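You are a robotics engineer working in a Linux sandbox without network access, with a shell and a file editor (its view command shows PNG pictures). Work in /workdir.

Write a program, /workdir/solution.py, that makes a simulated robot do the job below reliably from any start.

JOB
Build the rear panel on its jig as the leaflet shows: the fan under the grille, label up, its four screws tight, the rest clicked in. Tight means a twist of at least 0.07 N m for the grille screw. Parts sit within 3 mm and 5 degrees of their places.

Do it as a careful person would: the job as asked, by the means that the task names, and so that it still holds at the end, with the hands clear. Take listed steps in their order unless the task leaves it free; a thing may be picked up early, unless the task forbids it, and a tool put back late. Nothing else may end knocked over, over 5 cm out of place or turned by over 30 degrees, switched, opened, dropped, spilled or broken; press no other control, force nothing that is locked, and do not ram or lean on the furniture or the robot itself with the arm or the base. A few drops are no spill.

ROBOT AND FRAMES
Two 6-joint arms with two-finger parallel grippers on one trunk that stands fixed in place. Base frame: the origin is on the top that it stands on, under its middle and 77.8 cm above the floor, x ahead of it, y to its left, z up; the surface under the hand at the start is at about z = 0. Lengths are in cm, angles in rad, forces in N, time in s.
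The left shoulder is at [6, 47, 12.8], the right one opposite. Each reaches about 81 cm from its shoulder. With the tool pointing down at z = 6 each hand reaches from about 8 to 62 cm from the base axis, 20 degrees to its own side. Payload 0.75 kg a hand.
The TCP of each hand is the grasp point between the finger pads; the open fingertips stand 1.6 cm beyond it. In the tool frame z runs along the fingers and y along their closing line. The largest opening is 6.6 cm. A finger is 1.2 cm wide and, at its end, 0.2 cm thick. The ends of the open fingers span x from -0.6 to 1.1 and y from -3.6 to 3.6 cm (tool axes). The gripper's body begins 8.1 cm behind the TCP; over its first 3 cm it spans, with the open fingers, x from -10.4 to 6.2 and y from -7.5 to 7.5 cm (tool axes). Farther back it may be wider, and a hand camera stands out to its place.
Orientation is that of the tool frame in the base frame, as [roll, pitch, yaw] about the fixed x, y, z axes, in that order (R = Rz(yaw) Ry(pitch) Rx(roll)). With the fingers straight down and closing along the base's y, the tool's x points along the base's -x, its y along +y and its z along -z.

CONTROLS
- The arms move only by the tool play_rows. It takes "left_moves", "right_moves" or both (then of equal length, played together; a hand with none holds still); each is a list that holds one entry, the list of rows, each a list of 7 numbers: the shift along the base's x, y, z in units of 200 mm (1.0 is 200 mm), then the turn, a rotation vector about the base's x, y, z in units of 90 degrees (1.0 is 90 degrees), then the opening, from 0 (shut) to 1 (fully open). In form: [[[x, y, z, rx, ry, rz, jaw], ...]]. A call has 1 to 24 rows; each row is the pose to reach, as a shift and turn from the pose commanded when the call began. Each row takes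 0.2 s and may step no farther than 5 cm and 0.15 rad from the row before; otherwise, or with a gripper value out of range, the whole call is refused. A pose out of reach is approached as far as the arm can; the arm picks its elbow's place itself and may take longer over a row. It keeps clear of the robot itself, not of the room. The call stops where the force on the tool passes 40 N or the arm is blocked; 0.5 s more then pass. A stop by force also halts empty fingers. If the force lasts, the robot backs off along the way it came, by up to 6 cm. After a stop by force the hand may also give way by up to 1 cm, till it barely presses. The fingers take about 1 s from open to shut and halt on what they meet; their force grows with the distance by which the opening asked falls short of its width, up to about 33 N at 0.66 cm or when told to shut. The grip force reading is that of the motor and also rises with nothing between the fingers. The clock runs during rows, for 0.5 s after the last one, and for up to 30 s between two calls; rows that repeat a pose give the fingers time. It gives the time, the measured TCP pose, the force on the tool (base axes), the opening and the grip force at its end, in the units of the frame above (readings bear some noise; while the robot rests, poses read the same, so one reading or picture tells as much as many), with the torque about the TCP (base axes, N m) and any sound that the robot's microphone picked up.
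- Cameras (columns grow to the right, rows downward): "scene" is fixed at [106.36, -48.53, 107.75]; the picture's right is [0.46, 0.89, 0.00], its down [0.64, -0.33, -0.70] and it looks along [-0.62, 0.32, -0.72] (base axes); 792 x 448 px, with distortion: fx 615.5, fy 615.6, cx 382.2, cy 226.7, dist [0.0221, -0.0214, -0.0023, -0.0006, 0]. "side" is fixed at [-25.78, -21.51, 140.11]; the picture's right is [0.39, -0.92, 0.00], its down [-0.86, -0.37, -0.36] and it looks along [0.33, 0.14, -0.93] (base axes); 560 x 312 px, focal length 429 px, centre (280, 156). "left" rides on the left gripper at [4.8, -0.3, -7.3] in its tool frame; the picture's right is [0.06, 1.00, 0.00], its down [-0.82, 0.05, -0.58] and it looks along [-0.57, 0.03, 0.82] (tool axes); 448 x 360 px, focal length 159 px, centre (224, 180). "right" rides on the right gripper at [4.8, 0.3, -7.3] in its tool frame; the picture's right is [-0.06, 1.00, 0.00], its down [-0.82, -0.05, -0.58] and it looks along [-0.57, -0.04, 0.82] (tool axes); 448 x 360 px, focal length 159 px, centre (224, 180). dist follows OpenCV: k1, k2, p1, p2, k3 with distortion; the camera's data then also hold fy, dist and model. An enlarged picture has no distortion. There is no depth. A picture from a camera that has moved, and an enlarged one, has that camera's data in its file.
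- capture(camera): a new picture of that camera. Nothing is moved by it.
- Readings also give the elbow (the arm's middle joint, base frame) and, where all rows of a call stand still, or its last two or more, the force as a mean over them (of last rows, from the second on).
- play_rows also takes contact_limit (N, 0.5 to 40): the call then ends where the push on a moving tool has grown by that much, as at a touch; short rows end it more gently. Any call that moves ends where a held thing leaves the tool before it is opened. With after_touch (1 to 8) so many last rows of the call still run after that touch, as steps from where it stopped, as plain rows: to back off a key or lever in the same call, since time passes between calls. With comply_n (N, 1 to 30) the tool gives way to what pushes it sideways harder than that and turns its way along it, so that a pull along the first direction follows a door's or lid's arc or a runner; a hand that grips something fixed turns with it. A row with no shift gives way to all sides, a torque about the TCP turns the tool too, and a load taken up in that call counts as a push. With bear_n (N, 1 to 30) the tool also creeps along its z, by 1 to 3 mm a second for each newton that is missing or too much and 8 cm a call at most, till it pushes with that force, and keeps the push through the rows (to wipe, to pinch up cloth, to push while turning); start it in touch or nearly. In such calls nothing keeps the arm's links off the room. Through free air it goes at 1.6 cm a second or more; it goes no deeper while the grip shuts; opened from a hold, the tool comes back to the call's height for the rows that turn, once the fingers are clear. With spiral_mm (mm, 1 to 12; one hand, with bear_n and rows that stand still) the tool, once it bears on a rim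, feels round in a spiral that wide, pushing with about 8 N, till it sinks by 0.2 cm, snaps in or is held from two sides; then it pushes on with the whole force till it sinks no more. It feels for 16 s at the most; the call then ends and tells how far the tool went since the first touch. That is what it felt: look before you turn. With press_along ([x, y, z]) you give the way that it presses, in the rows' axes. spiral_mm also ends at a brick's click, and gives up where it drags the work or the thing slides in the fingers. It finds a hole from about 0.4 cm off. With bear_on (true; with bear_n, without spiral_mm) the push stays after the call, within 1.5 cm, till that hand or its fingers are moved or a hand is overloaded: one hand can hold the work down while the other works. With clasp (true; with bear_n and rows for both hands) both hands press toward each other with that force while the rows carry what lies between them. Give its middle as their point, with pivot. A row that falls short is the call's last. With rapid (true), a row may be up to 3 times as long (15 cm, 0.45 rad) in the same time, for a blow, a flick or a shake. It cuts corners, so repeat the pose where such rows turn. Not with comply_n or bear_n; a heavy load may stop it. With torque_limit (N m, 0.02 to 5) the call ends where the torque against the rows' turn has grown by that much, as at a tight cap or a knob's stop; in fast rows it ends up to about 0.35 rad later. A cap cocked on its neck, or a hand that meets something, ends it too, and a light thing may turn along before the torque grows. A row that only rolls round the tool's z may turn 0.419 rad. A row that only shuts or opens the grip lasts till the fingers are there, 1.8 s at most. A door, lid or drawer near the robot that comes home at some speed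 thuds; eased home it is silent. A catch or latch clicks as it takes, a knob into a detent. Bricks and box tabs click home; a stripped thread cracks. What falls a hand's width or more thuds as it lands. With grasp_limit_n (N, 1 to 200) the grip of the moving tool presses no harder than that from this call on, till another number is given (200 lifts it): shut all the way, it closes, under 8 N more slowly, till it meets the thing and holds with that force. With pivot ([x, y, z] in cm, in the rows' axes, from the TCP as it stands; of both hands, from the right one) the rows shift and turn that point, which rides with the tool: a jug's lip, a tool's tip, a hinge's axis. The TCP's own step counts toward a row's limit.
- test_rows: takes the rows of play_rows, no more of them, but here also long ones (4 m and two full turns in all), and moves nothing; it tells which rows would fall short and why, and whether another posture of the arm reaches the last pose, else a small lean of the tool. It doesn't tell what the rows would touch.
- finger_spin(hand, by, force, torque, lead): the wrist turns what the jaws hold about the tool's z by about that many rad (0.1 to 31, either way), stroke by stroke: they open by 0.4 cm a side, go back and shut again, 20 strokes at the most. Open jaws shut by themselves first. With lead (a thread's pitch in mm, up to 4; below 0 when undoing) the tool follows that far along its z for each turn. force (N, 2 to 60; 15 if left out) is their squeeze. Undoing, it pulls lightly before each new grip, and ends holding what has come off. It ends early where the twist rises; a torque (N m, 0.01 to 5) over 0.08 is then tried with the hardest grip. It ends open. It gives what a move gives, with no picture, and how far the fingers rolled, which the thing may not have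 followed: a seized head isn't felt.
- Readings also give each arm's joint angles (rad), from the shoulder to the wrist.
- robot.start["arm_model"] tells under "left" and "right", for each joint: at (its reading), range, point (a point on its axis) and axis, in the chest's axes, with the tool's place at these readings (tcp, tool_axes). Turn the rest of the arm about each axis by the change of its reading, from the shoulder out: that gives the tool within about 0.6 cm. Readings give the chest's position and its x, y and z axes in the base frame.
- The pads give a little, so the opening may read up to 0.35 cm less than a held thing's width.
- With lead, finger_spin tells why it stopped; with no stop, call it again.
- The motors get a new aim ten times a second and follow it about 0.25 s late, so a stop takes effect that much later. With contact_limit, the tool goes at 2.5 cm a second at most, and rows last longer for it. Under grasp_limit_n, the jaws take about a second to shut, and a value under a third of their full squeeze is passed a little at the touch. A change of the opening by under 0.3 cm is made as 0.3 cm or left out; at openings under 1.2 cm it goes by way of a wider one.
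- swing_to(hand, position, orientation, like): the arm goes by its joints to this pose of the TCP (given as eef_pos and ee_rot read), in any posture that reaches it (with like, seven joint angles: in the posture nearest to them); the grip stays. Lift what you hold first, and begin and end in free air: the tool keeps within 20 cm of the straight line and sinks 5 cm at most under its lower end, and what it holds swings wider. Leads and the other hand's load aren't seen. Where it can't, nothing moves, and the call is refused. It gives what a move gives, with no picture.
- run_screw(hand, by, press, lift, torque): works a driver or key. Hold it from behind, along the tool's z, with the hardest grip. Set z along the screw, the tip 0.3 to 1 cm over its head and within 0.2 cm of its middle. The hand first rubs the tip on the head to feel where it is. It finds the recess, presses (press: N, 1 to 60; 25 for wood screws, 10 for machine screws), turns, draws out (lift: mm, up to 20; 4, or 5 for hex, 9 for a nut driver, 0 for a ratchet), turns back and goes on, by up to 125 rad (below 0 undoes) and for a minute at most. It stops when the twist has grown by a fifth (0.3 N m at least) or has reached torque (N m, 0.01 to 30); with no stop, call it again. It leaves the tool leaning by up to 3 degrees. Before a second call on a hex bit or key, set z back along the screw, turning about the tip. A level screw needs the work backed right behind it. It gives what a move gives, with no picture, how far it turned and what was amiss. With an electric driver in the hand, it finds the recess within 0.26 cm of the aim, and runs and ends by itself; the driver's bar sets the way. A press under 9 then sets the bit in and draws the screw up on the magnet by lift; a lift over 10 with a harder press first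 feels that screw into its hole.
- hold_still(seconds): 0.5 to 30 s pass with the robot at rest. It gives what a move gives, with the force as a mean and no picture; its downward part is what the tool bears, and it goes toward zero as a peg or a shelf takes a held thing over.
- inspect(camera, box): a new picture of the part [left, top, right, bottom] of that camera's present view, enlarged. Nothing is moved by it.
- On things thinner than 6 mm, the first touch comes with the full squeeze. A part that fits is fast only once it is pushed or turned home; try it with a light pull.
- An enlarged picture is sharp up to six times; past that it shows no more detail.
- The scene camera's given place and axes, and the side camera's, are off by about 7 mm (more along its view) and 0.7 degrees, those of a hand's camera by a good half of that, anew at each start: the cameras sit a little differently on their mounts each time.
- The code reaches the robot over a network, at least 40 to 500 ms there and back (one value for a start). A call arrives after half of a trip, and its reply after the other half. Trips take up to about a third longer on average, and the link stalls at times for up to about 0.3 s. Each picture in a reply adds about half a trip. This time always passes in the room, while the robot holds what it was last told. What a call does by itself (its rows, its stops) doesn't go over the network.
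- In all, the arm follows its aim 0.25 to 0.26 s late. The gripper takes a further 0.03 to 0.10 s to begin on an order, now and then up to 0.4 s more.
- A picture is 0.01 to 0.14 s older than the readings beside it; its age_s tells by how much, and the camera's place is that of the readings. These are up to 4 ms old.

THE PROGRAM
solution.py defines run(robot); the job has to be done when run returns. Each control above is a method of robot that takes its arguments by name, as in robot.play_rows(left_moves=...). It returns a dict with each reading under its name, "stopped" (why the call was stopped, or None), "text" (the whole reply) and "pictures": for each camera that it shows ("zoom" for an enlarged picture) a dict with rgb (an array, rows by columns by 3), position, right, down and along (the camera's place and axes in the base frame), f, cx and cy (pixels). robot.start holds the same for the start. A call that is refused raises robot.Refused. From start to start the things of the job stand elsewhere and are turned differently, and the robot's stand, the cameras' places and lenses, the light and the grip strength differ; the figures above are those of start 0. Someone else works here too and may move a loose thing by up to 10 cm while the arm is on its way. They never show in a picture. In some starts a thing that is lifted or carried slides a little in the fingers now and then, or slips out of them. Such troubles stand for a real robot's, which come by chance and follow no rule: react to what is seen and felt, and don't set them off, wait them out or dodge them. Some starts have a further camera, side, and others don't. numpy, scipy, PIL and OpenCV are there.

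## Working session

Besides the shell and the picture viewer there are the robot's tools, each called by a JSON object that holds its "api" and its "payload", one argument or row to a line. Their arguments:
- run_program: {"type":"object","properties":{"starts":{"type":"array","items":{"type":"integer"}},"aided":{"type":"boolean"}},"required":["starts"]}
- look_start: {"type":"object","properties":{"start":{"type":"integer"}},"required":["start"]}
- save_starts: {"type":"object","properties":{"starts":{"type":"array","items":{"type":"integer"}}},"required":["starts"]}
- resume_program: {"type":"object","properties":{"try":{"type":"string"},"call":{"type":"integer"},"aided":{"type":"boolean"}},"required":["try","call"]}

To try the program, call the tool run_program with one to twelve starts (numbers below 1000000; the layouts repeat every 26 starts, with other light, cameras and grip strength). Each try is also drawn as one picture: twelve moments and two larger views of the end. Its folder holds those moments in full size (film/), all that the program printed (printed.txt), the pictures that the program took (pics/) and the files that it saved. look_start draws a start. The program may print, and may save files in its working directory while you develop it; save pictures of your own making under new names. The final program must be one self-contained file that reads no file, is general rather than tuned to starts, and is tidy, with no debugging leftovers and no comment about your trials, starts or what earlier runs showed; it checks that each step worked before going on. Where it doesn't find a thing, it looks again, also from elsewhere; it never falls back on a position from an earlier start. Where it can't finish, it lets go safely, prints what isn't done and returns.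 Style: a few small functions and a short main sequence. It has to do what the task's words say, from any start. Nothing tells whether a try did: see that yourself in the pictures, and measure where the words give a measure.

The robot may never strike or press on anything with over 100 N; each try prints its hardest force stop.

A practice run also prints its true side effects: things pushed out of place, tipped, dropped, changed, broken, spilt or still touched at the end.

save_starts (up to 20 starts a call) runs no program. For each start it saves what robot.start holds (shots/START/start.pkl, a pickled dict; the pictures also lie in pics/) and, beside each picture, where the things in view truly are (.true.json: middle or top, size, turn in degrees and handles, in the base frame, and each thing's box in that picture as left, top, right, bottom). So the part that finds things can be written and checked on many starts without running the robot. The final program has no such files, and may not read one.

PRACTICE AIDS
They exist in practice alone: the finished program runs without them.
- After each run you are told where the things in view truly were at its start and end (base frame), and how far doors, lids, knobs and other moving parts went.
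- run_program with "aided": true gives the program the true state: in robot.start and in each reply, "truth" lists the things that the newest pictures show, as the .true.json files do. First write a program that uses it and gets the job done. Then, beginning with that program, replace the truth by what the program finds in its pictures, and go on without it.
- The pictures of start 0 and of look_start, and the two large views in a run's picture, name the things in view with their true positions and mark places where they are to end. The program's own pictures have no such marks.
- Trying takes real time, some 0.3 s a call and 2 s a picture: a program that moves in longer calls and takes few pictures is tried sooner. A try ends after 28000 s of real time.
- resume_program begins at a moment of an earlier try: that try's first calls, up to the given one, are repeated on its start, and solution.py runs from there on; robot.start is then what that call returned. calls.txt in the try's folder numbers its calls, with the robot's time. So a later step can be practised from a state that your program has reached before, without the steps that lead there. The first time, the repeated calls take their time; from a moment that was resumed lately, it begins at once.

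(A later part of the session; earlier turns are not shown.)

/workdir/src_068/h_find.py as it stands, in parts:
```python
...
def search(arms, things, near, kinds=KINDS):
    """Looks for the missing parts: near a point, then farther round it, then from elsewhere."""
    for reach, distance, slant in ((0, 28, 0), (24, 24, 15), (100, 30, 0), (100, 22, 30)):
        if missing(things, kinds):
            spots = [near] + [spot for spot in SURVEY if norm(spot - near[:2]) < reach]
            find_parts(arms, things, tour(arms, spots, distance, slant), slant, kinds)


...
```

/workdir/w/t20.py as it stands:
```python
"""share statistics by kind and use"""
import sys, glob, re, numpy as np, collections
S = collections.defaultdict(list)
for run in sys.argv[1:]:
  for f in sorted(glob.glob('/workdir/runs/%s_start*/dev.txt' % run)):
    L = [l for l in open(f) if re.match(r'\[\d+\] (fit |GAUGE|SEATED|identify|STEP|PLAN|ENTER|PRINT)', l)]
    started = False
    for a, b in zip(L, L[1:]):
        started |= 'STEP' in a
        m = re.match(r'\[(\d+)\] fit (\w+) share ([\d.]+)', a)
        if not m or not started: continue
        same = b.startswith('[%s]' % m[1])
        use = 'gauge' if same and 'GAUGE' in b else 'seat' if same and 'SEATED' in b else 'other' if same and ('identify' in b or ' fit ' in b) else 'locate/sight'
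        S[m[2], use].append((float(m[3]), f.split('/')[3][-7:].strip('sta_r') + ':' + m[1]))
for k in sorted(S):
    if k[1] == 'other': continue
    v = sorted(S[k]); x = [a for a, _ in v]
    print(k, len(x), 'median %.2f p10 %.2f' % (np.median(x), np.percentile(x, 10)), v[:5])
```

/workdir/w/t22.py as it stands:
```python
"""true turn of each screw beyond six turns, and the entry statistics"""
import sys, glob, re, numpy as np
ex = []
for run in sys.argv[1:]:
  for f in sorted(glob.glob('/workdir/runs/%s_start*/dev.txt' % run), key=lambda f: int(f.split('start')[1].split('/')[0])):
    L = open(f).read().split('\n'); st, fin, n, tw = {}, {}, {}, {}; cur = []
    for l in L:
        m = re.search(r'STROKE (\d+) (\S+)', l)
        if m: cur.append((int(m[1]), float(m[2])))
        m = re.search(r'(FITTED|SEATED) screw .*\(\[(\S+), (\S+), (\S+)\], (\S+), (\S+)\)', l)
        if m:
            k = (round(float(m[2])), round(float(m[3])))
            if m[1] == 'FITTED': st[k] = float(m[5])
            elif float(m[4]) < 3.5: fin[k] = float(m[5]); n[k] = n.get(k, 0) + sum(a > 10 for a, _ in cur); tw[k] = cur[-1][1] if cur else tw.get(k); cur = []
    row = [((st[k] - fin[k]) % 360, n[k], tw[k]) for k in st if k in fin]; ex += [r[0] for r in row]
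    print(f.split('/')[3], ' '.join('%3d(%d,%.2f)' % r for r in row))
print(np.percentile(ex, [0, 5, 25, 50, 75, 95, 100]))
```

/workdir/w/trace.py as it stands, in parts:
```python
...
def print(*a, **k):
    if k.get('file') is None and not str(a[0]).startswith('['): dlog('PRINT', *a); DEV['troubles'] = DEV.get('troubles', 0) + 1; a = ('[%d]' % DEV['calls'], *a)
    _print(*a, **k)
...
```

{"api": "run_program", "payload": {
  "starts": [24,25,0,1,3,5,6,9,11,19],
  "aided": true
}}

```text
start 24: the program ran to its end; ended at 3012 s after 1889 calls; force stops 0; side effects: none; picture: runs/069_start24/film.png
truly, at the start (base frame, cm): exhaust fan middle [7.6, -16.0, 1.3], turned -73.0 degrees; rear panel middle [35.9, -5.0, 0.8], turned -85.0 degrees; grille screw middle [18.6, -8.5, 1.4], turned -87.0 degrees; grille screw middle [20.0, -2.9, 1.4], turned -177.0 degrees; grille screw middle [18.9, -12.6, 1.4], turned 16.0 degrees; grille screw middle [1.5, -31.6, 0.4], turned -144.0 degrees; power inlet middle [14.5, 16.6, 1.3], turned -177.0 degrees; snap-in rocker middle [1.9, 31.7, 0.8], turned -62.0 degrees; port blank middle [45.2, 20.6, 0.9], turned 124.0 degrees; grommet middle [21.5, -39.7, 0.7], turned -54.0 degrees; grommet middle [-2.0, -26.9, 0.7], turned -57.0 degrees; slot blank middle [35.4, 42.7, 0.9], turned -77.0 degrees; slot blank middle [19.1, 25.4, 0.9], turned -155.0 degrees; slot blank middle [17.9, 39.5, 0.9], turned 165.0 degrees; slot blank middle [35.2, 28.0, 0.9], turned 83.0 degrees; cross screwdriver middle [29.5, -33.6, 10.1], turned -90.0 degrees
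truly, at the end (base frame, cm): exhaust fan middle [20.8, 1.0, 2.3], turned -90.0 degrees; rear panel middle [20.8, -7.0, 4.3], turned -90.0 degrees; power inlet middle [18.8, 7.0, 3.1], turned -90.0 degrees; snap-in rocker middle [22.9, 7.0, 3.4], turned -90.0 degrees; port blank middle [18.7, -9.2, 4.0], turned -90.0 degrees; grommet middle [23.2, -11.4, 3.7], turned -168.0 degrees; grommet middle [23.2, -7.0, 3.7], turned -146.0 degrees; slot blank middle [20.8, -22.0, 4.0], turned -90.0 degrees; slot blank middle [20.8, -15.9, 4.0], turned -90.0 degrees; slot blank middle [20.8, -19.9, 4.0], turned -90.0 degrees; slot blank middle [20.8, -17.9, 4.0], turned 90.0 degrees; electric cross screwdriver middle [29.7, -42.5, 15.9], turned -89.0 degrees; way bar (green end pushed in: it drives in; red: o middle [29.1, -42.4, 10.9], slid to 0.5 (shut -0.5, open 0.5); cross screwdriver middle [29.5, -33.6, 10.1], turned -90.0 degrees
truly, parts that move: exhaust fan rotor turns from 0 (shut) to 360 (open) degrees: 0 at the start, -1.7 to 0.9 on the way, 0.9 at the end; way bar (green end pushed in: it drives in; red: o slides from -5 (shut) to 5 (open) mm: 5 at the start, 5 to 5 on the way, 5 at the end
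[1889] The rear panel is built.
[1889] real 1727 s, 1889 calls

start 25: the program ran to its end; ended at 2991 s after 1832 calls; force stops 0; side effects: none; picture: runs/069_start25/film.png
truly, at the start (base frame, cm): exhaust fan middle [5.5, 15.8, 1.3], turned 112.0 degrees; rear panel middle [36.5, 2.1, 0.8], turned -94.0 degrees; grille screw middle [18.9, 1.2, 1.4], turned -75.0 degrees; grille screw middle [9.0, -27.6, 0.4], turned -168.0 degrees; grille screw middle [8.6, 0.1, 0.4], turned -29.0 degrees; grille screw middle [8.8, -21.3, 0.4], turned 39.0 degrees; power inlet middle [23.4, 33.7, 1.3], turned 138.0 degrees; snap-in rocker middle [19.6, 27.8, 0.8], turned 132.0 degrees; port blank middle [32.8, 31.4, 0.9], turned 96.0 degrees; grommet middle [14.4, -34.2, 0.7], turned 122.0 degrees; grommet middle [9.8, 8.0, 0.7], turned -145.0 degrees; slot blank middle [3.6, 31.8, 0.9], turned -80.0 degrees; slot blank middle [43.7, 35.4, 0.9], turned -95.0 degrees; slot blank middle [43.1, 44.7, 0.9], turned -176.0 degrees; slot blank middle [22.8, 40.8, 0.9], turned -147.0 degrees; cross screwdriver middle [29.5, -23.6, 10.1], turned -90.0 degrees
truly, at the end (base frame, cm): exhaust fan middle [20.8, 11.0, 2.3], turned -90.0 degrees; rear panel middle [20.8, 3.0, 4.3], turned -90.0 degrees; power inlet middle [18.8, 17.0, 3.1], turned -90.0 degrees; snap-in rocker middle [22.9, 17.0, 3.4], turned -90.0 degrees; port blank middle [18.7, 0.8, 4.0], turned 90.0 degrees; grommet middle [23.2, -1.4, 3.7], turned 79.0 degrees; grommet middle [23.2, 3.0, 3.7], turned -116.0 degrees; slot blank middle [20.8, -5.9, 4.0], turned 90.0 degrees; slot blank middle [20.8, -10.0, 4.0], turned 90.0 degrees; slot blank middle [20.8, -12.0, 4.0], turned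 -90.0 degrees; slot blank middle [20.8, -8.0, 4.0], turned 90.0 degrees; electric cross screwdriver middle [29.4, -32.3, 15.9], turned -90.0 degrees; way bar (green end pushed in: it drives in; red: o middle [28.9, -32.3, 10.8], slid to 0.5 (shut -0.5, open 0.5); electric cross screwdriver shaft middle [29.5, -32.3, 5.5], turned to 0.0 degrees (shut 0.0, open 360.0); cross screwdriver middle [29.5, -23.6, 10.1], turned -90.0 degrees; divider middle [19.0, -81.5, 4.4], turned -90.0 degrees
truly, parts that move: exhaust fan rotor turns from 0 (shut) to 360 (open) degrees: 0 at the start, -1.1 to 0.4 on the way, -0.9 at the end; way bar (green end pushed in: it drives in; red: o slides from -5 (shut) to 5 (open) mm: 5 at the start, 5 to 5 on the way, 5 at the end; electric cross screwdriver shaft turns from 0 (shut) to 360 (open) degrees: 0 at the start, 0 to 0 on the way, 0 at the end
[219] fit panel 1: the panel is not where it was
[1667] fit slot blank 1: the slot blank is not where it was
[1832] The rear panel is built.
[1832] real 1671 s, 1832 calls

start 0: the program ran to its end; ended at 3512 s after 1971 calls; force stops 1, the hardest at 40 N; side effects: none; picture: runs/069_start0/film.png
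truly, at the start (base frame, cm): exhaust fan middle [15.1, -4.4, 1.3], turned -85.0 degrees; rear panel middle [40.4, 1.8, 0.8], turned -90.0 degrees; grille screw middle [32.8, -8.6, 0.7], turned 41.0 degrees; grille screw middle [26.7, -5.8, 1.4], turned -34.0 degrees; grille screw middle [36.3, -19.0, 0.4], turned 0.0 degrees; power inlet middle [33.5, 45.3, 1.3], turned 176.0 degrees; snap-in rocker middle [25.5, 34.8, 0.8], turned -49.0 degrees; port blank middle [33.0, 25.5, 0.9], turned -155.0 degrees; grommet middle [22.8, -46.9, 0.7], turned 113.0 degrees; grommet middle [14.6, -30.0, 0.7], turned 161.0 degrees; slot blank middle [49.0, 23.5, 0.9], turned -67.0 degrees; slot blank middle [40.6, 37.5, 0.9], turned 177.0 degrees; slot blank middle [21.9, 27.4, 0.9], turned -115.0 degrees; slot blank middle [17.6, 15.4, 0.9], turned -177.0 degrees; cross screwdriver middle [34.5, -28.6, 10.1], turned -90.0 degrees; rear panel leaflet middle [59.3, -2.6, 13.3], turned -89.0 degrees
truly, at the end (base frame, cm): exhaust fan middle [25.8, 6.0, 2.3], turned -90.0 degrees; rear panel middle [25.8, -2.0, 4.3], turned -90.0 degrees; grille screw middle [23.3, 8.5, 3.4], turned -174.0 degrees; grille screw middle [28.3, 8.5, 3.4], turned 105.0 degrees; grille screw middle [28.3, 3.5, 3.4], turned 146.0 degrees; power inlet middle [23.8, 12.0, 3.1], turned -90.0 degrees; snap-in rocker middle [27.9, 12.0, 3.4], turned -90.0 degrees; port blank middle [23.7, -4.2, 4.0], turned 90.0 degrees; grommet middle [28.2, -6.4, 3.7], turned 147.0 degrees; grommet middle [28.2, -2.0, 3.7], turned 130.0 degrees; slot blank middle [25.8, -15.0, 4.0], turned 90.0 degrees; slot blank middle [25.8, -17.0, 4.0], turned 90.0 degrees; slot blank middle [25.8, -13.0, 4.0], turned 90.0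 degrees; slot blank middle [25.8, -10.9, 4.0], turned -90.0 degrees; electric cross screwdriver middle [34.4, -37.3, 15.9], turned -90.0 degrees; way bar (green end pushed in: it drives in; red: o middle [33.9, -37.3, 10.8], slid to 0.5 (shut -0.5, open 0.5)
truly, parts that move: way bar (green end pushed in: it drives in; red: o slides from -5 (shut) to 5 (open) mm: 5 at the start, 5 to 5 on the way, 5 at the end; exhaust fan rotor turns from 0 (shut) to 360 (open) degrees: 0 at the start, -3 to 0 on the way, -2.4 at the end; electric cross screwdriver shaft turns from 0 (shut) to 360 (open) degrees: 0 at the start, 0 to 0 on the way, 0 at the end
[253] fit screw 1: the screw is not where it was
[405] fit screw 4: the screw is not where it was
[422] fit screw 4: the screw is not where it was
[1971] The rear panel is built.
[1971] real 2005 s, 1971 calls

start 1: the program ran to its end; ended at 1008 s after 529 calls; force stops 2, the hardest at 42 N; side effects: rp screw2 is still touched; picture: runs/069_start1/film.png
truly, at the start (base frame, cm): exhaust fan middle [8.3, 15.4, 1.3], turned -27.0 degrees; rear panel middle [42.3, 10.1, 0.8], turned -86.0 degrees; grille screw middle [11.7, -6.6, 0.4], turned -133.0 degrees; grille screw middle [15.2, -9.6, 0.4], turned -131.0 degrees; grille screw middle [4.7, -21.3, 0.4], turned -16.0 degrees; power inlet middle [29.9, 48.1, 1.3], turned -120.0 degrees; snap-in rocker middle [6.3, 32.8, 0.8], turned 10.0 degrees; port blank middle [45.8, 38.3, 0.9], turned -70.0 degrees; grommet middle [12.2, -15.3, 0.7], turned 167.0 degrees; grommet middle [25.5, -29.4, 0.7], turned 157.0 degrees; slot blank middle [37.4, 34.0, 0.9], turned -176.0 degrees; slot blank middle [21.8, 52.3, 0.9], turned 44.0 degrees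; slot blank middle [43.6, 56.5, 0.9], turned 78.0 degrees; slot blank middle [17.7, 31.5, 0.9], turned 57.0 degrees; electric cross screwdriver middle [34.4, -27.3, 15.9], turned -90.0 degrees; way bar (green end pushed in: it drives in; red: o middle [33.9, -27.3, 10.8], slid to 0.5 (shut -0.5, open 0.5)
truly, at the end (base frame, cm): exhaust fan middle [26.4, 15.9, 3.1], turned -92.0 degrees; rear panel middle [26.0, 7.9, 5.1], turned -91.0 degrees; grille screw middle [28.8, 18.3, 5.0], turned 165.0 degrees; grille screw middle [4.7, -21.3, 0.4], turned -16.0 degrees; power inlet middle [29.9, 48.1, 1.3], turned -120.0 degrees; snap-in rocker middle [6.3, 32.8, 0.8], turned 10.0 degrees; port blank middle [45.8, 38.3, 0.9], turned -70.0 degrees; grommet middle [12.2, -15.3, 0.7], turned 167.0 degrees; grommet middle [25.5, -29.4, 0.7], turned 157.0 degrees; slot blank middle [37.4, 34.0, 0.9], turned -176.0 degrees; slot blank middle [21.8, 52.3, 0.9], turned 44.0 degrees; slot blank middle [43.6, 56.5, 0.9], turned 78.0 degrees; slot blank middle [17.7, 31.5, 0.9], turned 57.0 degrees; exhaust fan rotor middle [26.4, 15.9, 3.0], turned to -0.2 degrees (shut 0.0, open 360.0); electric cross screwdriver middle [34.4, -27.3, 15.9], turned -90.0 degrees; way bar (green end pushed in: it drives in; red: o middle [33.9, -27.3, 10.8], slid to 0.5 (shut -0.5, open 0.5)
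truly, parts that move: way bar (green end pushed in: it drives in; red: o slides from -5 (shut) to 5 (open) mm: 5 at the start, 5 to 5 on the way, 5 at the end; exhaust fan rotor turns from 0 (shut) to 360 (open) degrees: 0 at the start, -0.5 to 0.3 on the way, -0.2 at the end; electric cross screwdriver shaft turns from 0 (shut) to 360 (open) degrees: 0 at the start, 0 to 0 on the way, 0 at the end
[529] fit screw 3: the screw does not go in
[529] clear the jig: the screw cannot be put down as it is held
[529] clear the jig: the screw cannot be put down as it is held
[529] clear the jig: the screw cannot be put down as it is held
[529] clear the jig: the screw cannot be put down as it is held
[529] clear the jig: the screw cannot be put down as it is held
[529] clear the jig: the screw cannot be put down as it is held
[529] clear the jig: the screw cannot be put down as it is held
[529] enough
[529] real 555 s, 529 calls

start 3: the program ran to its end; ended at 3006 s after 1780 calls; force stops 1, the hardest at 42 N; side effects: none; picture: runs/069_start3/film.png
truly, at the start (base frame, cm): exhaust fan middle [22.2, 39.6, 1.3], turned 93.0 degrees; rear panel middle [41.8, 6.5, 0.8], turned 97.0 degrees; grille screw middle [13.2, 7.9, 0.4], turned -125.0 degrees; grille screw middle [25.7, -15.0, 0.4], turned -159.0 degrees; grille screw middle [0.0, -17.8, 0.4], turned -108.0 degrees; grille screw middle [28.2, -6.0, 1.4], turned -106.0 degrees; power inlet middle [32.0, 48.8, 1.3], turned 50.0 degrees; snap-in rocker middle [20.8, 31.4, 0.8], turned -99.0 degrees; port blank middle [25.6, 58.1, 0.9], turned -132.0 degrees; grommet middle [4.3, -6.8, 0.7], turned 54.0 degrees; grommet middle [12.5, -25.4, 0.7], turned -145.0 degrees; slot blank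 middle [46.6, 33.4, 0.9], turned -95.0 degrees; slot blank middle [35.6, 30.1, 0.9], turned -179.0 degrees; slot blank middle [13.8, 17.3, 0.9], turned 131.0 degrees; slot blank middle [54.9, 39.2, 0.9], turned 83.0 degrees; electric cross screwdriver middle [34.4, -27.3, 15.9], turned -90.0 degrees
truly, at the end (base frame, cm): exhaust fan middle [25.8, 16.0, 2.3], turned -90.0 degrees; rear panel middle [25.8, 8.0, 4.3], turned -90.0 degrees; power inlet middle [23.8, 22.0, 3.1], turned -90.0 degrees; snap-in rocker middle [27.9, 22.0, 3.4], turned -90.0 degrees; port blank middle [23.7, 5.8, 4.0], turned 90.0 degrees; grommet middle [28.2, 8.0, 3.7], turned -82.0 degrees; grommet middle [28.2, 3.6, 3.7], turned -72.0 degrees; slot blank middle [25.8, -5.0, 4.0], turned 90.0 degrees; slot blank middle [25.8, -3.0, 4.0], turned -90.0 degrees; slot blank middle [25.8, -0.9, 4.0], turned -90.0 degrees; slot blank middle [25.8, -7.0, 4.0], turned -90.0 degrees; electric cross screwdriver middle [34.4, -27.3, 15.9], turned -90.0 degrees; way bar (green end pushed in: it drives in; red: o middle [33.9, -27.3, 10.8], slid to 0.5 (shut -0.5, open 0.5); cross screwdriver middle [34.5, -18.6, 10.1], turned -90.0 degrees; divider middle [24.0, -76.5, 4.4], turned -90.0 degrees; divider middle [24.0, -80.1, 4.4], turned -90.0 degrees
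truly, parts that move: exhaust fan rotor turns from 0 (shut) to 360 (open) degrees: 0 at the start, 0 to 2.8 on the way, 2.7 at the end; way bar (green end pushed in: it drives in; red: o slides from -5 (shut) to 5 (open) mm: 5 at the start, 5 to 5 on the way, 5 at the end; electric cross screwdriver shaft turns from 0 (shut) to 360 (open) degrees: 0 at the start, 0 to 0 on the way, 0 at the end
[1446] fit rocker 1: the rocker is not where it was
[1780] The rear panel is built.
[1780] real 1597 s, 1780 calls

start 5: the program ran to its end; ended at 2654 s after 1817 calls; force stops 0; side effects: none; picture: runs/069_start5/film.png
truly, at the start (base frame, cm): exhaust fan middle [29.9, 38.7, 1.3], turned -150.0 degrees; rear panel middle [39.8, 2.8, 0.8], turned -93.0 degrees; grille screw middle [14.8, -22.4, 0.4], turned 128.0 degrees; grille screw middle [12.2, -4.1, 0.4], turned 27.0 degrees; grille screw middle [2.3, -18.2, 0.4], turned 84.0 degrees; grille screw middle [25.7, -18.8, 0.4], turned -121.0 degrees; power inlet middle [11.5, 19.2, 1.3], turned -43.0 degrees; snap-in rocker middle [37.5, 40.1, 0.8], turned 69.0 degrees; port blank middle [40.1, 27.3, 0.9], turned -101.0 degrees; grommet middle [26.9, -34.0, 0.7], turned -10.0 degrees; grommet middle [4.3, -13.1, 0.7], turned -69.0 degrees; slot blank middle [22.2, 29.3, 0.9], turned -39.0 degrees; slot blank middle [32.6, 26.0, 0.9], turned -10.0 degrees; slot blank middle [10.1, 4.2, 0.9], turned 99.0 degrees; slot blank middle [47.1, 35.9, 0.9], turned -14.0 degrees; cross screwdriver middle [34.5, -23.6, 10.1], turned -90.0 degrees
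truly, at the end (base frame, cm): exhaust fan middle [25.8, 11.0, 2.3], turned -90.0 degrees; rear panel middle [25.8, 3.0, 4.3], turned -90.0 degrees; power inlet middle [23.8, 17.0, 3.1], turned -90.0 degrees; snap-in rocker middle [27.9, 17.0, 3.4], turned -90.0 degrees; port blank middle [23.7, 0.8, 4.0], turned -90.0 degrees; grommet middle [28.2, -1.4, 3.7], turned -151.0 degrees; grommet middle [28.2, 3.0, 3.7], turned -119.0 degrees; slot blank middle [25.8, -9.9, 4.0], turned -90.0 degrees; slot blank middle [25.8, -7.9, 4.0], turned -90.0 degrees; slot blank middle [25.8, -5.9, 4.0], turned 90.0 degrees; slot blank middle [25.8, -12.0, 4.0], turned -90.0 degrees; electric cross screwdriver middle [34.4, -32.3, 15.9], turned -90.0 degrees; way bar (green end pushed in: it drives in; red: o middle [33.9, -32.3, 10.8], slid to 0.5 (shut -0.5, open 0.5); electric cross screwdriver shaft middle [34.5, -32.3, 5.5], turned to 0.0 degrees (shut 0.0, open 360.0); cross screwdriver middle [34.5, -23.6, 10.1], turned -90.0 degrees; divider middle [24.0, -81.5, 4.4], turned -90.0 degrees
truly, parts that move: exhaust fan rotor turns from 0 (shut) to 360 (open) degrees: 0 at the start, -1.8 to 0 on the way, -1.8 at the end; way bar (green end pushed in: it drives in; red: o slides from -5 (shut) to 5 (open) mm: 5 at the start, 5 to 5 on the way, 5 at the end; electric cross screwdriver shaft turns from 0 (shut) to 360 (open) degrees: 0 at the start, 0 to 0 on the way, 0 at the end
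[1817] The rear panel is built.
[1817] real 1514 s, 1817 calls

start 6: the program ran to its end; ended at 3128 s after 1905 calls; force stops 0; side effects: none; picture: runs/069_start6/film.png
truly, at the start (base frame, cm): exhaust fan middle [4.9, 19.2, 1.3], turned -162.0 degrees; rear panel middle [40.2, 0.1, 0.8], turned -87.0 degrees; grille screw middle [17.8, -37.0, 0.4], turned 123.0 degrees; grille screw middle [14.1, -30.9, 0.4], turned -140.0 degrees; power inlet middle [12.8, 1.0, 1.3], turned 135.0 degrees; snap-in rocker middle [28.7, 30.1, 0.8], turned 176.0 degrees; port blank middle [17.9, 37.4, 0.9], turned 165.0 degrees; grommet middle [9.4, -24.9, 0.7], turned -124.0 degrees; grommet middle [11.7, -14.0, 0.7], turned -7.0 degrees; slot blank middle [9.7, 10.2, 0.9], turned 55.0 degrees; slot blank middle [22.8, 26.5, 0.9], turned 29.0 degrees; slot blank middle [40.0, 24.7, 0.9], turned 139.0 degrees; slot blank middle [13.0, 27.7, 0.9], turned -29.0 degrees; cross screwdriver middle [34.5, -28.6, 10.1], turned -90.0 degrees; electric cross screwdriver middle [34.4, -37.3, 15.9], turned -90.0 degrees; way bar (green end pushed in: it drives in; red: o middle [33.9, -37.3, 10.8], slid to 0.5 (shut -0.5, open 0.5)
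truly, at the end (base frame, cm): exhaust fan middle [25.8, 6.0, 2.3], turned -90.0 degrees; rear panel middle [25.8, -2.0, 4.3], turned -90.0 degrees; power inlet middle [23.8, 12.0, 3.1], turned -90.0 degrees; snap-in rocker middle [27.9, 12.0, 3.4], turned -90.0 degrees; port blank middle [23.7, -4.2, 4.0], turned -90.0 degrees; grommet middle [28.2, -6.4, 3.7], turned 167.0 degrees; grommet middle [28.2, -2.0, 3.7], turned -75.0 degrees; slot blank middle [25.8, -10.9, 4.0], turned 90.0 degrees; slot blank middle [25.8, -12.9, 4.0], turned -90.0 degrees; slot blank middle [25.8, -15.0, 4.0], turned -90.0 degrees; slot blank middle [25.8, -17.0, 4.0], turned -90.0 degrees; electric cross screwdriver middle [34.4, -37.3, 15.9], turned -90.0 degrees; way bar (green end pushed in: it drives in; red: o middle [33.9, -37.3, 10.8], slid to 0.5 (shut -0.5, open 0.5); cross screwdriver middle [34.5, -28.6, 10.1], turned -90.0 degrees
truly, parts that move: way bar (green end pushed in: it drives in; red: o slides from -5 (shut) to 5 (open) mm: 5 at the start, 5 to 5 on the way, 5 at the end; exhaust fan rotor turns from 0 (shut) to 360 (open) degrees: 0 at the start, -0.8 to 1.3 on the way, 1 at the end; electric cross screwdriver shaft turns from 0 (shut) to 360 (open) degrees: 0 at the start, 0 to 0 on the way, 0 at the end
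[186] fit panel 1: the panel is not where it was
[405] fit screw 3: the screw does not go in
[1905] The rear panel is built.
[1905] real 1802 s, 1905 calls

start 9: the program ran to its end; ended at 2896 s after 1861 calls; force stops 1, the hardest at 40 N; side effects: none; picture: runs/069_start9/film.png
truly, at the start (base frame, cm): exhaust fan middle [7.0, 12.8, 1.3], turned 135.0 degrees; rear panel middle [42.0, 4.3, 0.8], turned -85.0 degrees; grille screw middle [33.2, 3.5, 0.7], turned -12.0 degrees; power inlet middle [41.6, 32.3, 1.3], turned 7.0 degrees; snap-in rocker middle [34.7, 41.9, 0.8], turned 156.0 degrees; port blank middle [23.9, 40.1, 0.9], turned 179.0 degrees; grommet middle [9.4, -33.1, 0.7], turned 62.0 degrees; grommet middle [17.3, -33.3, 0.7], turned 127.0 degrees; slot blank middle [40.1, 48.7, 0.9], turned 40.0 degrees; slot blank middle [18.3, 30.6, 0.9], turned -72.0 degrees; slot blank middle [57.6, 30.6, 0.9], turned -121.0 degrees; slot blank middle [31.5, 31.0, 0.9], turned -94.0 degrees; cross screwdriver middle [34.5, -23.6, 10.1], turned -90.0 degrees; electric cross screwdriver middle [34.4, -32.3, 15.9], turned -90.0 degrees; way bar (green end pushed in: it drives in; red: o middle [33.9, -32.3, 10.8], slid to 0.5 (shut -0.5, open 0.5); rear panel leaflet middle [61.0, 0.4, 13.3], turned -88.0 degrees
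truly, at the end (base frame, cm): exhaust fan middle [25.8, 11.0, 2.3], turned -90.0 degrees; rear panel middle [25.8, 3.0, 4.3], turned -90.0 degrees; grille screw middle [23.3, 13.5, 3.4], turned 5.0 degrees; power inlet middle [23.8, 17.0, 3.1], turned -90.0 degrees; snap-in rocker middle [27.9, 17.0, 3.4], turned -90.0 degrees; port blank middle [23.7, 0.8, 4.0], turned 90.0 degrees; grommet middle [28.2, -1.4, 3.7], turned 74.0 degrees; grommet middle [28.2, 3.0, 3.7], turned -163.0 degrees; slot blank middle [25.8, -12.0, 4.0], turned -90.0 degrees; slot blank middle [25.8, -5.9, 4.0], turned 90.0 degrees; slot blank middle [25.8, -10.0, 4.0], turned -90.0 degrees; slot blank middle [25.8, -8.0, 4.0], turned 90.0 degrees; electric cross screwdriver middle [34.4, -32.3, 15.9], turned -90.0 degrees; way bar (green end pushed in: it drives in; red: o middle [33.9, -32.3, 10.8], slid to 0.5 (shut -0.5, open 0.5); electric cross screwdriver shaft middle [34.5, -32.3, 5.5], turned to 0.0 degrees (shut 0.0, open 360.0); cross screwdriver middle [34.5, -23.6, 10.1], turned -90.0 degrees
truly, parts that move: way bar (green end pushed in: it drives in; red: o slides from -5 (shut) to 5 (open) mm: 5 at the start, 5 to 5 on the way, 5 at the end; electric cross screwdriver shaft turns from 0 (shut) to 360 (open) degrees: 0 at the start, 0 to 0 on the way, 0 at the end; exhaust fan rotor turns from 0 (shut) to 360 (open) degrees: 0 at the start, -2 to 0 on the way, -1.3 at the end
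[224] fit screw 1: the screw is not where it was
[1861] The rear panel is built.
[1861] real 1651 s, 1861 calls

start 11: the program ran to its end; ended at 4830 s after 2596 calls; force stops 0; side effects: none; picture: runs/069_start11/film.png
truly, at the start (base frame, cm): exhaust fan middle [9.7, 22.2, 1.3], turned -160.0 degrees; rear panel middle [42.0, 3.0, 0.8], turned -95.0 degrees; grille screw middle [28.8, -0.7, 1.4], turned 128.0 degrees; power inlet middle [16.9, 19.7, 1.3], turned 174.0 degrees; snap-in rocker middle [24.5, 20.4, 0.8], turned 10.0 degrees; port blank middle [50.1, 28.7, 0.9], turned 12.0 degrees; grommet middle [11.1, -14.3, 0.7], turned -102.0 degrees; grommet middle [2.4, -30.5, 0.7], turned -140.0 degrees; slot blank middle [27.7, 28.0, 0.9], turned 173.0 degrees; slot blank middle [20.8, 28.0, 0.9], turned -40.0 degrees; slot blank middle [10.9, 11.5, 0.9], turned 8.0 degrees; slot blank middle [23.4, 46.2, 0.9], turned -28.0 degrees; cross screwdriver middle [34.5, -28.6, 10.1], turned -90.0 degrees; rear panel leaflet middle [62.9, -4.5, 13.3], turned -91.0 degrees; exhaust fan rotor middle [9.7, 22.2, 1.2], turned to 0.0 degrees (shut 0.0, open 360.0); electric cross screwdriver middle [34.4, -37.3, 15.9], turned -90.0 degrees
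truly, at the end (base frame, cm): exhaust fan middle [25.8, 6.0, 2.3], turned -90.0 degrees; rear panel middle [25.8, -2.0, 4.3], turned -90.0 degrees; grille screw middle [23.3, 8.5, 3.4], turned -123.0 degrees; power inlet middle [23.8, 12.0, 3.1], turned -90.0 degrees; snap-in rocker middle [27.9, 12.0, 3.4], turned -90.0 degrees; port blank middle [23.7, -4.2, 4.0], turned -90.0 degrees; grommet middle [28.2, -2.0, 3.7], turned 179.0 degrees; grommet middle [26.4, -6.7, 4.4], turned 158.0 degrees; slot blank middle [27.7, 28.0, 0.9], turned 173.0 degrees; slot blank middle [20.8, 28.0, 0.9], turned -40.0 degrees; slot blank middle [10.9, 11.5, 0.9], turned 8.0 degrees; slot blank middle [23.4, 46.2, 0.9], turned -28.0 degrees; cross screwdriver middle [34.5, -28.6, 10.1], turned -90.0 degrees; way bar (green end pushed in: it drives in; red: o middle [33.9, -37.3, 10.8], slid to 0.5 (shut -0.5, open 0.5); electric cross screwdriver middle [34.4, -37.3, 15.9], turned -90.0 degrees; exhaust fan rotor middle [25.8, 6.0, 2.2], turned to -1.4 degrees (shut 0.0, open 360.0)
truly, parts that move: exhaust fan rotor turns from 0 (shut) to 360 (open) degrees: 0 at the start, -1.4 to 0.2 on the way, -1.4 at the end; way bar (green end pushed in: it drives in; red: o slides from -5 (shut) to 5 (open) mm: 5 at the start, 5 to 5 on the way, 5 at the end; electric cross screwdriver shaft turns from 0 (shut) to 360 (open) degrees: 0 at the start, 0 to 0 on the way, 0 at the end
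[305] fit screw 1: the screw does not go in
[370] fit screw 2: the screw is not where it was
[1644] fit grommet 1: the grommet sits askew in the fingers
[1695] fit grommet 2: the grommet is not where it was
[2048] fit grommet 2: no grommet is to be found
[2229] fit grommet 2: no grommet is to be found
[2408] fit grommet 2: no grommet is to be found
[2596] fit grommet 2: no grommet is to be found
[2596] enough
[2596] real 2197 s, 2596 calls

start 19: the program ran to its end; ended at 2477 s after 1736 calls; force stops 0; side effects: none; picture: runs/069_start19/film.png
truly, at the start (base frame, cm): exhaust fan middle [56.2, 26.4, 1.3], turned -104.0 degrees; rear panel middle [40.2, 5.0, 0.8], turned -94.0 degrees; grille screw middle [18.3, 11.1, 0.4], turned -114.0 degrees; grille screw middle [28.5, 1.0, 1.4], turned -117.0 degrees; grille screw middle [31.8, -9.1, 1.4], turned 141.0 degrees; grille screw middle [23.5, -3.2, 1.4], turned -37.0 degrees; power inlet middle [20.9, 33.3, 1.3], turned -33.0 degrees; snap-in rocker middle [13.9, 30.6, 0.8], turned 54.0 degrees; port blank middle [21.6, 43.4, 0.9], turned 91.0 degrees; grommet middle [14.9, -6.9, 0.7], turned 106.0 degrees; grommet middle [26.0, -18.5, 0.7], turned 84.0 degrees; slot blank middle [48.1, 33.3, 0.9], turned -79.0 degrees; slot blank middle [5.5, 12.4, 0.9], turned -6.0 degrees; slot blank middle [3.7, 31.8, 0.9], turned 29.0 degrees; slot blank middle [35.6, 43.6, 0.9], turned 146.0 degrees; electric cross screwdriver middle [34.4, -32.3, 15.9], turned -90.0 degrees
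truly, at the end (base frame, cm): exhaust fan middle [25.8, 11.0, 2.3], turned -90.0 degrees; rear panel middle [25.8, 3.0, 4.3], turned -90.0 degrees; grille screw middle [28.3, 8.5, 3.4], turned 141.0 degrees; grille screw middle [23.3, 8.5, 3.4], turned -118.0 degrees; power inlet middle [23.8, 17.0, 3.1], turned -89.0 degrees; snap-in rocker middle [27.9, 17.0, 3.4], turned -90.0 degrees; port blank middle [23.7, 0.8, 4.0], turned 90.0 degrees; grommet middle [28.2, 3.0, 3.7], turned 145.0 degrees; grommet middle [28.2, -1.4, 3.7], turned -55.0 degrees; slot blank middle [25.8, -10.0, 4.0], turned 90.0 degrees; slot blank middle [25.8, -5.9, 4.0], turned 90.0 degrees; slot blank middle [25.8, -7.9, 4.0], turned -90.0 degrees; slot blank middle [25.8, -12.0, 4.0], turned -90.0 degrees; electric cross screwdriver middle [34.4, -32.3, 15.9], turned -90.0 degrees; way bar (green end pushed in: it drives in; red: o middle [33.9, -32.3, 10.8], slid to 0.5 (shut -0.5, open 0.5); electric cross screwdriver shaft middle [34.5, -32.3, 5.5], turned to 0.0 degrees (shut 0.0, open 360.0)
truly, parts that move: exhaust fan rotor turns from 0 (shut) to 360 (open) degrees: 0 at the start, -1.2 to 0.3 on the way, -1.2 at the end; electric cross screwdriver shaft turns from 0 (shut) to 360 (open) degrees: 0 at the start, 0 to 0 on the way, 0 at the end; way bar (green end pushed in: it drives in; red: o slides from -5 (shut) to 5 (open) mm: 5 at the start, 5 to 5 on the way, 5 at the end
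[1644] fit slot blank 3: the slot blank is not where it was
[1736] The rear panel is built.
[1736] real 1405 s, 1736 calls
```

```bash
cd /workdir
cat > w/t25.py <<'E'
import sys, glob, re, numpy as np, pickle
np.set_printoptions(precision=2, suppress=True, linewidth=220)
S = []
for f in sorted(glob.glob('/workdir/runs/069_start*/dev.txt')):
    for l in open(f):
        m = re.search(r'TQ start \(np.float64\((\S+)\)|TQ start \((\S+),', l)
        if m: S.append(dict(run=f.split('/')[3][9:], y0=float(m[1] or m[2]), rows=[]))
        m = re.search(r'TQ (ramp|cycle) (\d+) (\d+) j6 (\S+) lag (\S+) yaw (\S+) M (\S+) (\S+) (\S+) (\S+) Fz (\S+) w (\S+)', l)
        if m: S[-1]['rows'].append([m[1] == 'cycle', *map(float, m.groups()[1:])])
for s in S: s['rows'] = np.array(s['rows'], float)
pickle.dump(S, open('/tmp/tq.pkl', 'wb'))
for s in S[:int(sys.argv[1])]:
    r = s['rows']; ex = (s['y0'] - r[:, 5] + 150) % 360 - 150
    print(s['run'], 'force', r[0, 1], 'w', r[0, -1]); print('  ex ', ex.round().astype(int, casting='unsafe') if not np.isnan(ex).any() else ex); print('  M  ', (100 * r[:, 6:10].mean(1)).round().astype(int))
E
python w/t25.py 16; grep -m3 "TQ ramp" runs/069_start5/dev.txt
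```

```text
0 force 3.0 w 0.74
  ex  [-71 -57 -43 -29 -15  -1   8  14  19  20  20  21  22  22  23  24  25  25  52  52  52  52  53  53  53  53  63  63  63]
  M   [-9223372036854775808 -9223372036854775808 -9223372036854775808 -9223372036854775808 -9223372036854775808 -9223372036854775808 -9223372036854775808 -9223372036854775808 -9223372036854775808 -9223372036854775808
 -9223372036854775808 -9223372036854775808 -9223372036854775808 -9223372036854775808 -9223372036854775808 -9223372036854775808 -9223372036854775808 -9223372036854775808 -9223372036854775808 -9223372036854775808
 -9223372036854775808 -9223372036854775808 -9223372036854775808 -9223372036854775808 -9223372036854775808 -9223372036854775808 -9223372036854775808 -9223372036854775808 -9223372036854775808]
0 force 26.0 w 0.8
  ex  [-62 -49 -35 -21  -7   3   8  13  17  19  21  24  33  33  35  35  36  36  46  46  51  51  58  58  58  58  63  63  64]
  M   [-9223372036854775808 -9223372036854775808 -9223372036854775808 -9223372036854775808 -9223372036854775808 -9223372036854775808 -9223372036854775808 -9223372036854775808 -9223372036854775808 -9223372036854775808
 -9223372036854775808 -9223372036854775808 -9223372036854775808 -9223372036854775808 -9223372036854775808 -9223372036854775808 -9223372036854775808 -9223372036854775808 -9223372036854775808 -9223372036854775808
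 -9223372036854775808 -9223372036854775808 -9223372036854775808 -9223372036854775808 -9223372036854775808 -9223372036854775808 -9223372036854775808 -9223372036854775808 -9223372036854775808]
0 force 3.0 w 0.8
  ex  [-72 -58 -44 -30 -16  -2  12  26  34  36  43  50  54  53  54  54  71  71  79  79  81  81  86  86  86  86  91  91  91]
  M   [-9223372036854775808 -9223372036854775808 -9223372036854775808 -9223372036854775808 -9223372036854775808 -9223372036854775808 -9223372036854775808 -9223372036854775808 -9223372036854775808 -9223372036854775808
 -9223372036854775808 -9223372036854775808 -9223372036854775808 -9223372036854775808 -9223372036854775808 -9223372036854775808 -9223372036854775808 -9223372036854775808 -9223372036854775808 -9223372036854775808
 -9223372036854775808 -9223372036854775808 -9223372036854775808 -9223372036854775808 -9223372036854775808 -9223372036854775808 -9223372036854775808 -9223372036854775808 -9223372036854775808]
0 force 12.0 w 0.78
  ex  [-76 -62 -48 -34 -20  -6   8  22  35  47  55  63  76  76  84  84  99  99 105 105 108 108 130 130 131 131 136 136 136]
  M   [-9223372036854775808 -9223372036854775808 -9223372036854775808 -9223372036854775808 -9223372036854775808 -9223372036854775808 -9223372036854775808 -9223372036854775808 -9223372036854775808 -9223372036854775808
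 -9223372036854775808 -9223372036854775808 -9223372036854775808 -9223372036854775808 -9223372036854775808 -9223372036854775808 -9223372036854775808 -9223372036854775808 -9223372036854775808 -9223372036854775808
 -9223372036854775808 -9223372036854775808 -9223372036854775808 -9223372036854775808 -9223372036854775808 -9223372036854775808 -9223372036854775808 -9223372036854775808 -9223372036854775808]
11 force 3.0 w 0.77
  ex  [-70 -56 -42 -27 -13   1  15  28  34  34  34  35  35  35  35  35  48  48  58  58  58  58  67  67  67  67  73  72  73]
  M   [-9223372036854775808 -9223372036854775808 -9223372036854775808 -9223372036854775808 -9223372036854775808 -9223372036854775808 -9223372036854775808 -9223372036854775808 -9223372036854775808 -9223372036854775808
 -9223372036854775808 -9223372036854775808 -9223372036854775808 -9223372036854775808 -9223372036854775808 -9223372036854775808 -9223372036854775808 -9223372036854775808 -9223372036854775808 -9223372036854775808
 -9223372036854775808 -9223372036854775808 -9223372036854775808 -9223372036854775808 -9223372036854775808 -9223372036854775808 -9223372036854775808 -9223372036854775808 -9223372036854775808]
11 force 26.0 w 0.78
  ex  [-71 -57 -43 -29 -15  -2   6  10  17  19  20  26  29  28  29  29  30  30  46  46  47  47  48  47  51  51  57  57  57]
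  M   [-9223372036854775808 -9223372036854775808 -9223372036854775808 -9223372036854775808 -9223372036854775808 -9223372036854775808 -9223372036854775808 -9223372036854775808 -9223372036854775808 -9223372036854775808
 -9223372036854775808 -9223372036854775808 -9223372036854775808 -9223372036854775808 -9223372036854775808 -9223372036854775808 -9223372036854775808 -9223372036854775808 -9223372036854775808 -9223372036854775808
 -9223372036854775808 -9223372036854775808 -9223372036854775808 -9223372036854775808 -9223372036854775808 -9223372036854775808 -9223372036854775808 -9223372036854775808 -9223372036854775808]
11 force 3.0 w 0.74
  ex  [-57 -43 -29 -15  -1  13  24  26  27  27  28  28  29  29  52  52  52  52  71  71  71  71  76  76  76  76  84  84  84]
  M   [-9223372036854775808 -9223372036854775808 -9223372036854775808 -9223372036854775808 -9223372036854775808 -9223372036854775808 -9223372036854775808 -9223372036854775808 -9223372036854775808 -9223372036854775808
 -9223372036854775808 -9223372036854775808 -9223372036854775808 -9223372036854775808 -9223372036854775808 -9223372036854775808 -9223372036854775808 -9223372036854775808 -9223372036854775808 -9223372036854775808
 -9223372036854775808 -9223372036854775808 -9223372036854775808 -9223372036854775808 -9223372036854775808 -9223372036854775808 -9223372036854775808 -9223372036854775808 -9223372036854775808]
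11 force 12.0 w 0.78
  ex  [-78 -64 -50 -36 -22  -8   7  21  33  33  41  46  47  47  68  68  69  69  87  87  95  95  99  99 100 100 104 104 105]
  M   [-9223372036854775808 -9223372036854775808 -9223372036854775808 -9223372036854775808 -9223372036854775808 -9223372036854775808 -9223372036854775808 -9223372036854775808 -9223372036854775808 -9223372036854775808
 -9223372036854775808 -9223372036854775808 -9223372036854775808 -9223372036854775808 -9223372036854775808 -9223372036854775808 -9223372036854775808 -9223372036854775808 -9223372036854775808 -9223372036854775808
 -9223372036854775808 -9223372036854775808 -9223372036854775808 -9223372036854775808 -9223372036854775808 -9223372036854775808 -9223372036854775808 -9223372036854775808 -9223372036854775808]
19 force 3.0 w 0.79
  ex  [-66 -52 -38 -24  -9   5  13  16  22  23  23  24  24  25  26  26  27  27  54  54  54  54  67  67  67  67  74  74  74]
  M   [-9223372036854775808 -9223372036854775808 -9223372036854775808 -9223372036854775808 -9223372036854775808 -9223372036854775808 -9223372036854775808 -9223372036854775808 -9223372036854775808 -9223372036854775808
 -9223372036854775808 -9223372036854775808 -9223372036854775808 -9223372036854775808 -9223372036854775808 -9223372036854775808 -9223372036854775808 -9223372036854775808 -9223372036854775808 -9223372036854775808
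 -9223372036854775808 -9223372036854775808 -9223372036854775808 -9223372036854775808 -9223372036854775808 -9223372036854775808 -9223372036854775808 -9223372036854775808 -9223372036854775808]
19 force 26.0 w 0.79
  ex  [-59 -45 -31 -17  -3  10  16  19  24  31  33  35  38  38  38  38  39  39  61  61  62  62  67  67  67  67  72  72  72]
  M   [-9223372036854775808 -9223372036854775808 -9223372036854775808 -9223372036854775808 -9223372036854775808 -9223372036854775808 -9223372036854775808 -9223372036854775808 -9223372036854775808 -9223372036854775808
 -9223372036854775808 -9223372036854775808 -9223372036854775808 -9223372036854775808 -9223372036854775808 -9223372036854775808 -9223372036854775808 -9223372036854775808 -9223372036854775808 -9223372036854775808
 -9223372036854775808 -9223372036854775808 -9223372036854775808 -9223372036854775808 -9223372036854775808 -9223372036854775808 -9223372036854775808 -9223372036854775808 -9223372036854775808]
19 force 3.0 w 0.79
  ex  [-69 -55 -41 -27 -12   2  16  18  19  20  21  21  26  26  28  28  34  35  36  36  37  37  75  75  75  75  75  75  75]
  M   [-9223372036854775808 -9223372036854775808 -9223372036854775808 -9223372036854775808 -9223372036854775808 -9223372036854775808 -9223372036854775808 -9223372036854775808 -9223372036854775808 -9223372036854775808
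 -9223372036854775808 -9223372036854775808 -9223372036854775808 -9223372036854775808 -9223372036854775808 -9223372036854775808 -9223372036854775808 -9223372036854775808 -9223372036854775808 -9223372036854775808
 -9223372036854775808 -9223372036854775808 -9223372036854775808 -9223372036854775808 -9223372036854775808 -9223372036854775808 -9223372036854775808 -9223372036854775808 -9223372036854775808]
19 force 12.0 w 0.78
  ex  [-65 -52 -37 -23  -9   5  19  24  30  40  44  45  46  46  47  47  48  48  51  51  51  51  60  60  60  60  66  66  66]
  M   [-9223372036854775808 -9223372036854775808 -9223372036854775808 -9223372036854775808 -9223372036854775808 -9223372036854775808 -9223372036854775808 -9223372036854775808 -9223372036854775808 -9223372036854775808
 -9223372036854775808 -9223372036854775808 -9223372036854775808 -9223372036854775808 -9223372036854775808 -9223372036854775808 -9223372036854775808 -9223372036854775808 -9223372036854775808 -9223372036854775808
 -9223372036854775808 -9223372036854775808 -9223372036854775808 -9223372036854775808 -9223372036854775808 -9223372036854775808 -9223372036854775808 -9223372036854775808 -9223372036854775808]
24 force 3.0 w 0.78
  ex  [-63 -49 -35 -21  -7   7  12  20  21  22  22  23  24  24  25  25  35  35  36  36  37  37  38  37  38  38  57  57  57]
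  M   [-9223372036854775808 -9223372036854775808 -9223372036854775808 -9223372036854775808 -9223372036854775808 -9223372036854775808 -9223372036854775808 -9223372036854775808 -9223372036854775808 -9223372036854775808
 -9223372036854775808 -9223372036854775808 -9223372036854775808 -9223372036854775808 -9223372036854775808 -9223372036854775808 -9223372036854775808 -9223372036854775808 -9223372036854775808 -9223372036854775808
 -9223372036854775808 -9223372036854775808 -9223372036854775808 -9223372036854775808 -9223372036854775808 -9223372036854775808 -9223372036854775808 -9223372036854775808 -9223372036854775808]
24 force 26.0 w 0.78
  ex  [-77 -63 -49 -35 -21  -8   1   6  12  15  16  18  21  21  22  22  23  23  44  44  44  45  50  51  51  51  55  55  56]
  M   [-9223372036854775808 -9223372036854775808 -9223372036854775808 -9223372036854775808 -9223372036854775808 -9223372036854775808 -9223372036854775808 -9223372036854775808 -9223372036854775808 -9223372036854775808
 -9223372036854775808 -9223372036854775808 -9223372036854775808 -9223372036854775808 -9223372036854775808 -9223372036854775808 -9223372036854775808 -9223372036854775808 -9223372036854775808 -9223372036854775808
 -9223372036854775808 -9223372036854775808 -9223372036854775808 -9223372036854775808 -9223372036854775808 -9223372036854775808 -9223372036854775808 -9223372036854775808 -9223372036854775808]
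24 force 3.0 w 0.78
  ex  [-65 -51 -37 -23  -9   5  19  32  42  50  55  56  56  56  64  64  64  64  65  65  65  65  65  66  66  66  66  66  67]
  M   [-9223372036854775808 -9223372036854775808 -9223372036854775808 -9223372036854775808 -9223372036854775808 -9223372036854775808 -9223372036854775808 -9223372036854775808 -9223372036854775808 -9223372036854775808
 -9223372036854775808 -9223372036854775808 -9223372036854775808 -9223372036854775808 -9223372036854775808 -9223372036854775808 -9223372036854775808 -9223372036854775808 -9223372036854775808 -9223372036854775808
 -9223372036854775808 -9223372036854775808 -9223372036854775808 -9223372036854775808 -9223372036854775808 -9223372036854775808 -9223372036854775808 -9223372036854775808 -9223372036854775808]
24 force 12.0 w 0.78
  ex  [-66 -52 -37 -23  -9   5  19  34  48  57  62  63  64  63  90  90  91  91 104 104 105 106 112 112 112 112 118 118 118]
  M   [-9223372036854775808 -9223372036854775808 -9223372036854775808 -9223372036854775808 -9223372036854775808 -9223372036854775808 -9223372036854775808 -9223372036854775808 -9223372036854775808 -9223372036854775808
 -9223372036854775808 -9223372036854775808 -9223372036854775808 -9223372036854775808 -9223372036854775808 -9223372036854775808 -9223372036854775808 -9223372036854775808 -9223372036854775808 -9223372036854775808
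 -9223372036854775808 -9223372036854775808 -9223372036854775808 -9223372036854775808 -9223372036854775808 -9223372036854775808 -9223372036854775808 -9223372036854775808 -9223372036854775808]
[497] TQ ramp 3 0 j6 -2.638 lag -0.0018 yaw 3.0 M 0.01 nan 0.0 0.01 Fz 2.4 w 0.78
[501] TQ ramp 3 1 j6 -2.413 lag 0.0133 yaw -11.0 M 0.04 nan 0.02 0.1 Fz -0.5 w 0.78
[505] TQ ramp 3 2 j6 -2.156 lag 0.0055 yaw -25.0 M 0.06 nan 0.08 0.07 Fz 0.4 w 0.78/workdir/w/t25.py:14: RuntimeWarning: invalid value encountered in cast
  print(s['run'], 'force', r[0, 1], 'w', r[0, -1]); print('  ex ', ex.round().astype(int, casting='unsafe') if not np.isnan(ex).any() else ex); print('  M  ', (100 * r[:, 6:10].mean(1)).round().astype(int))
```

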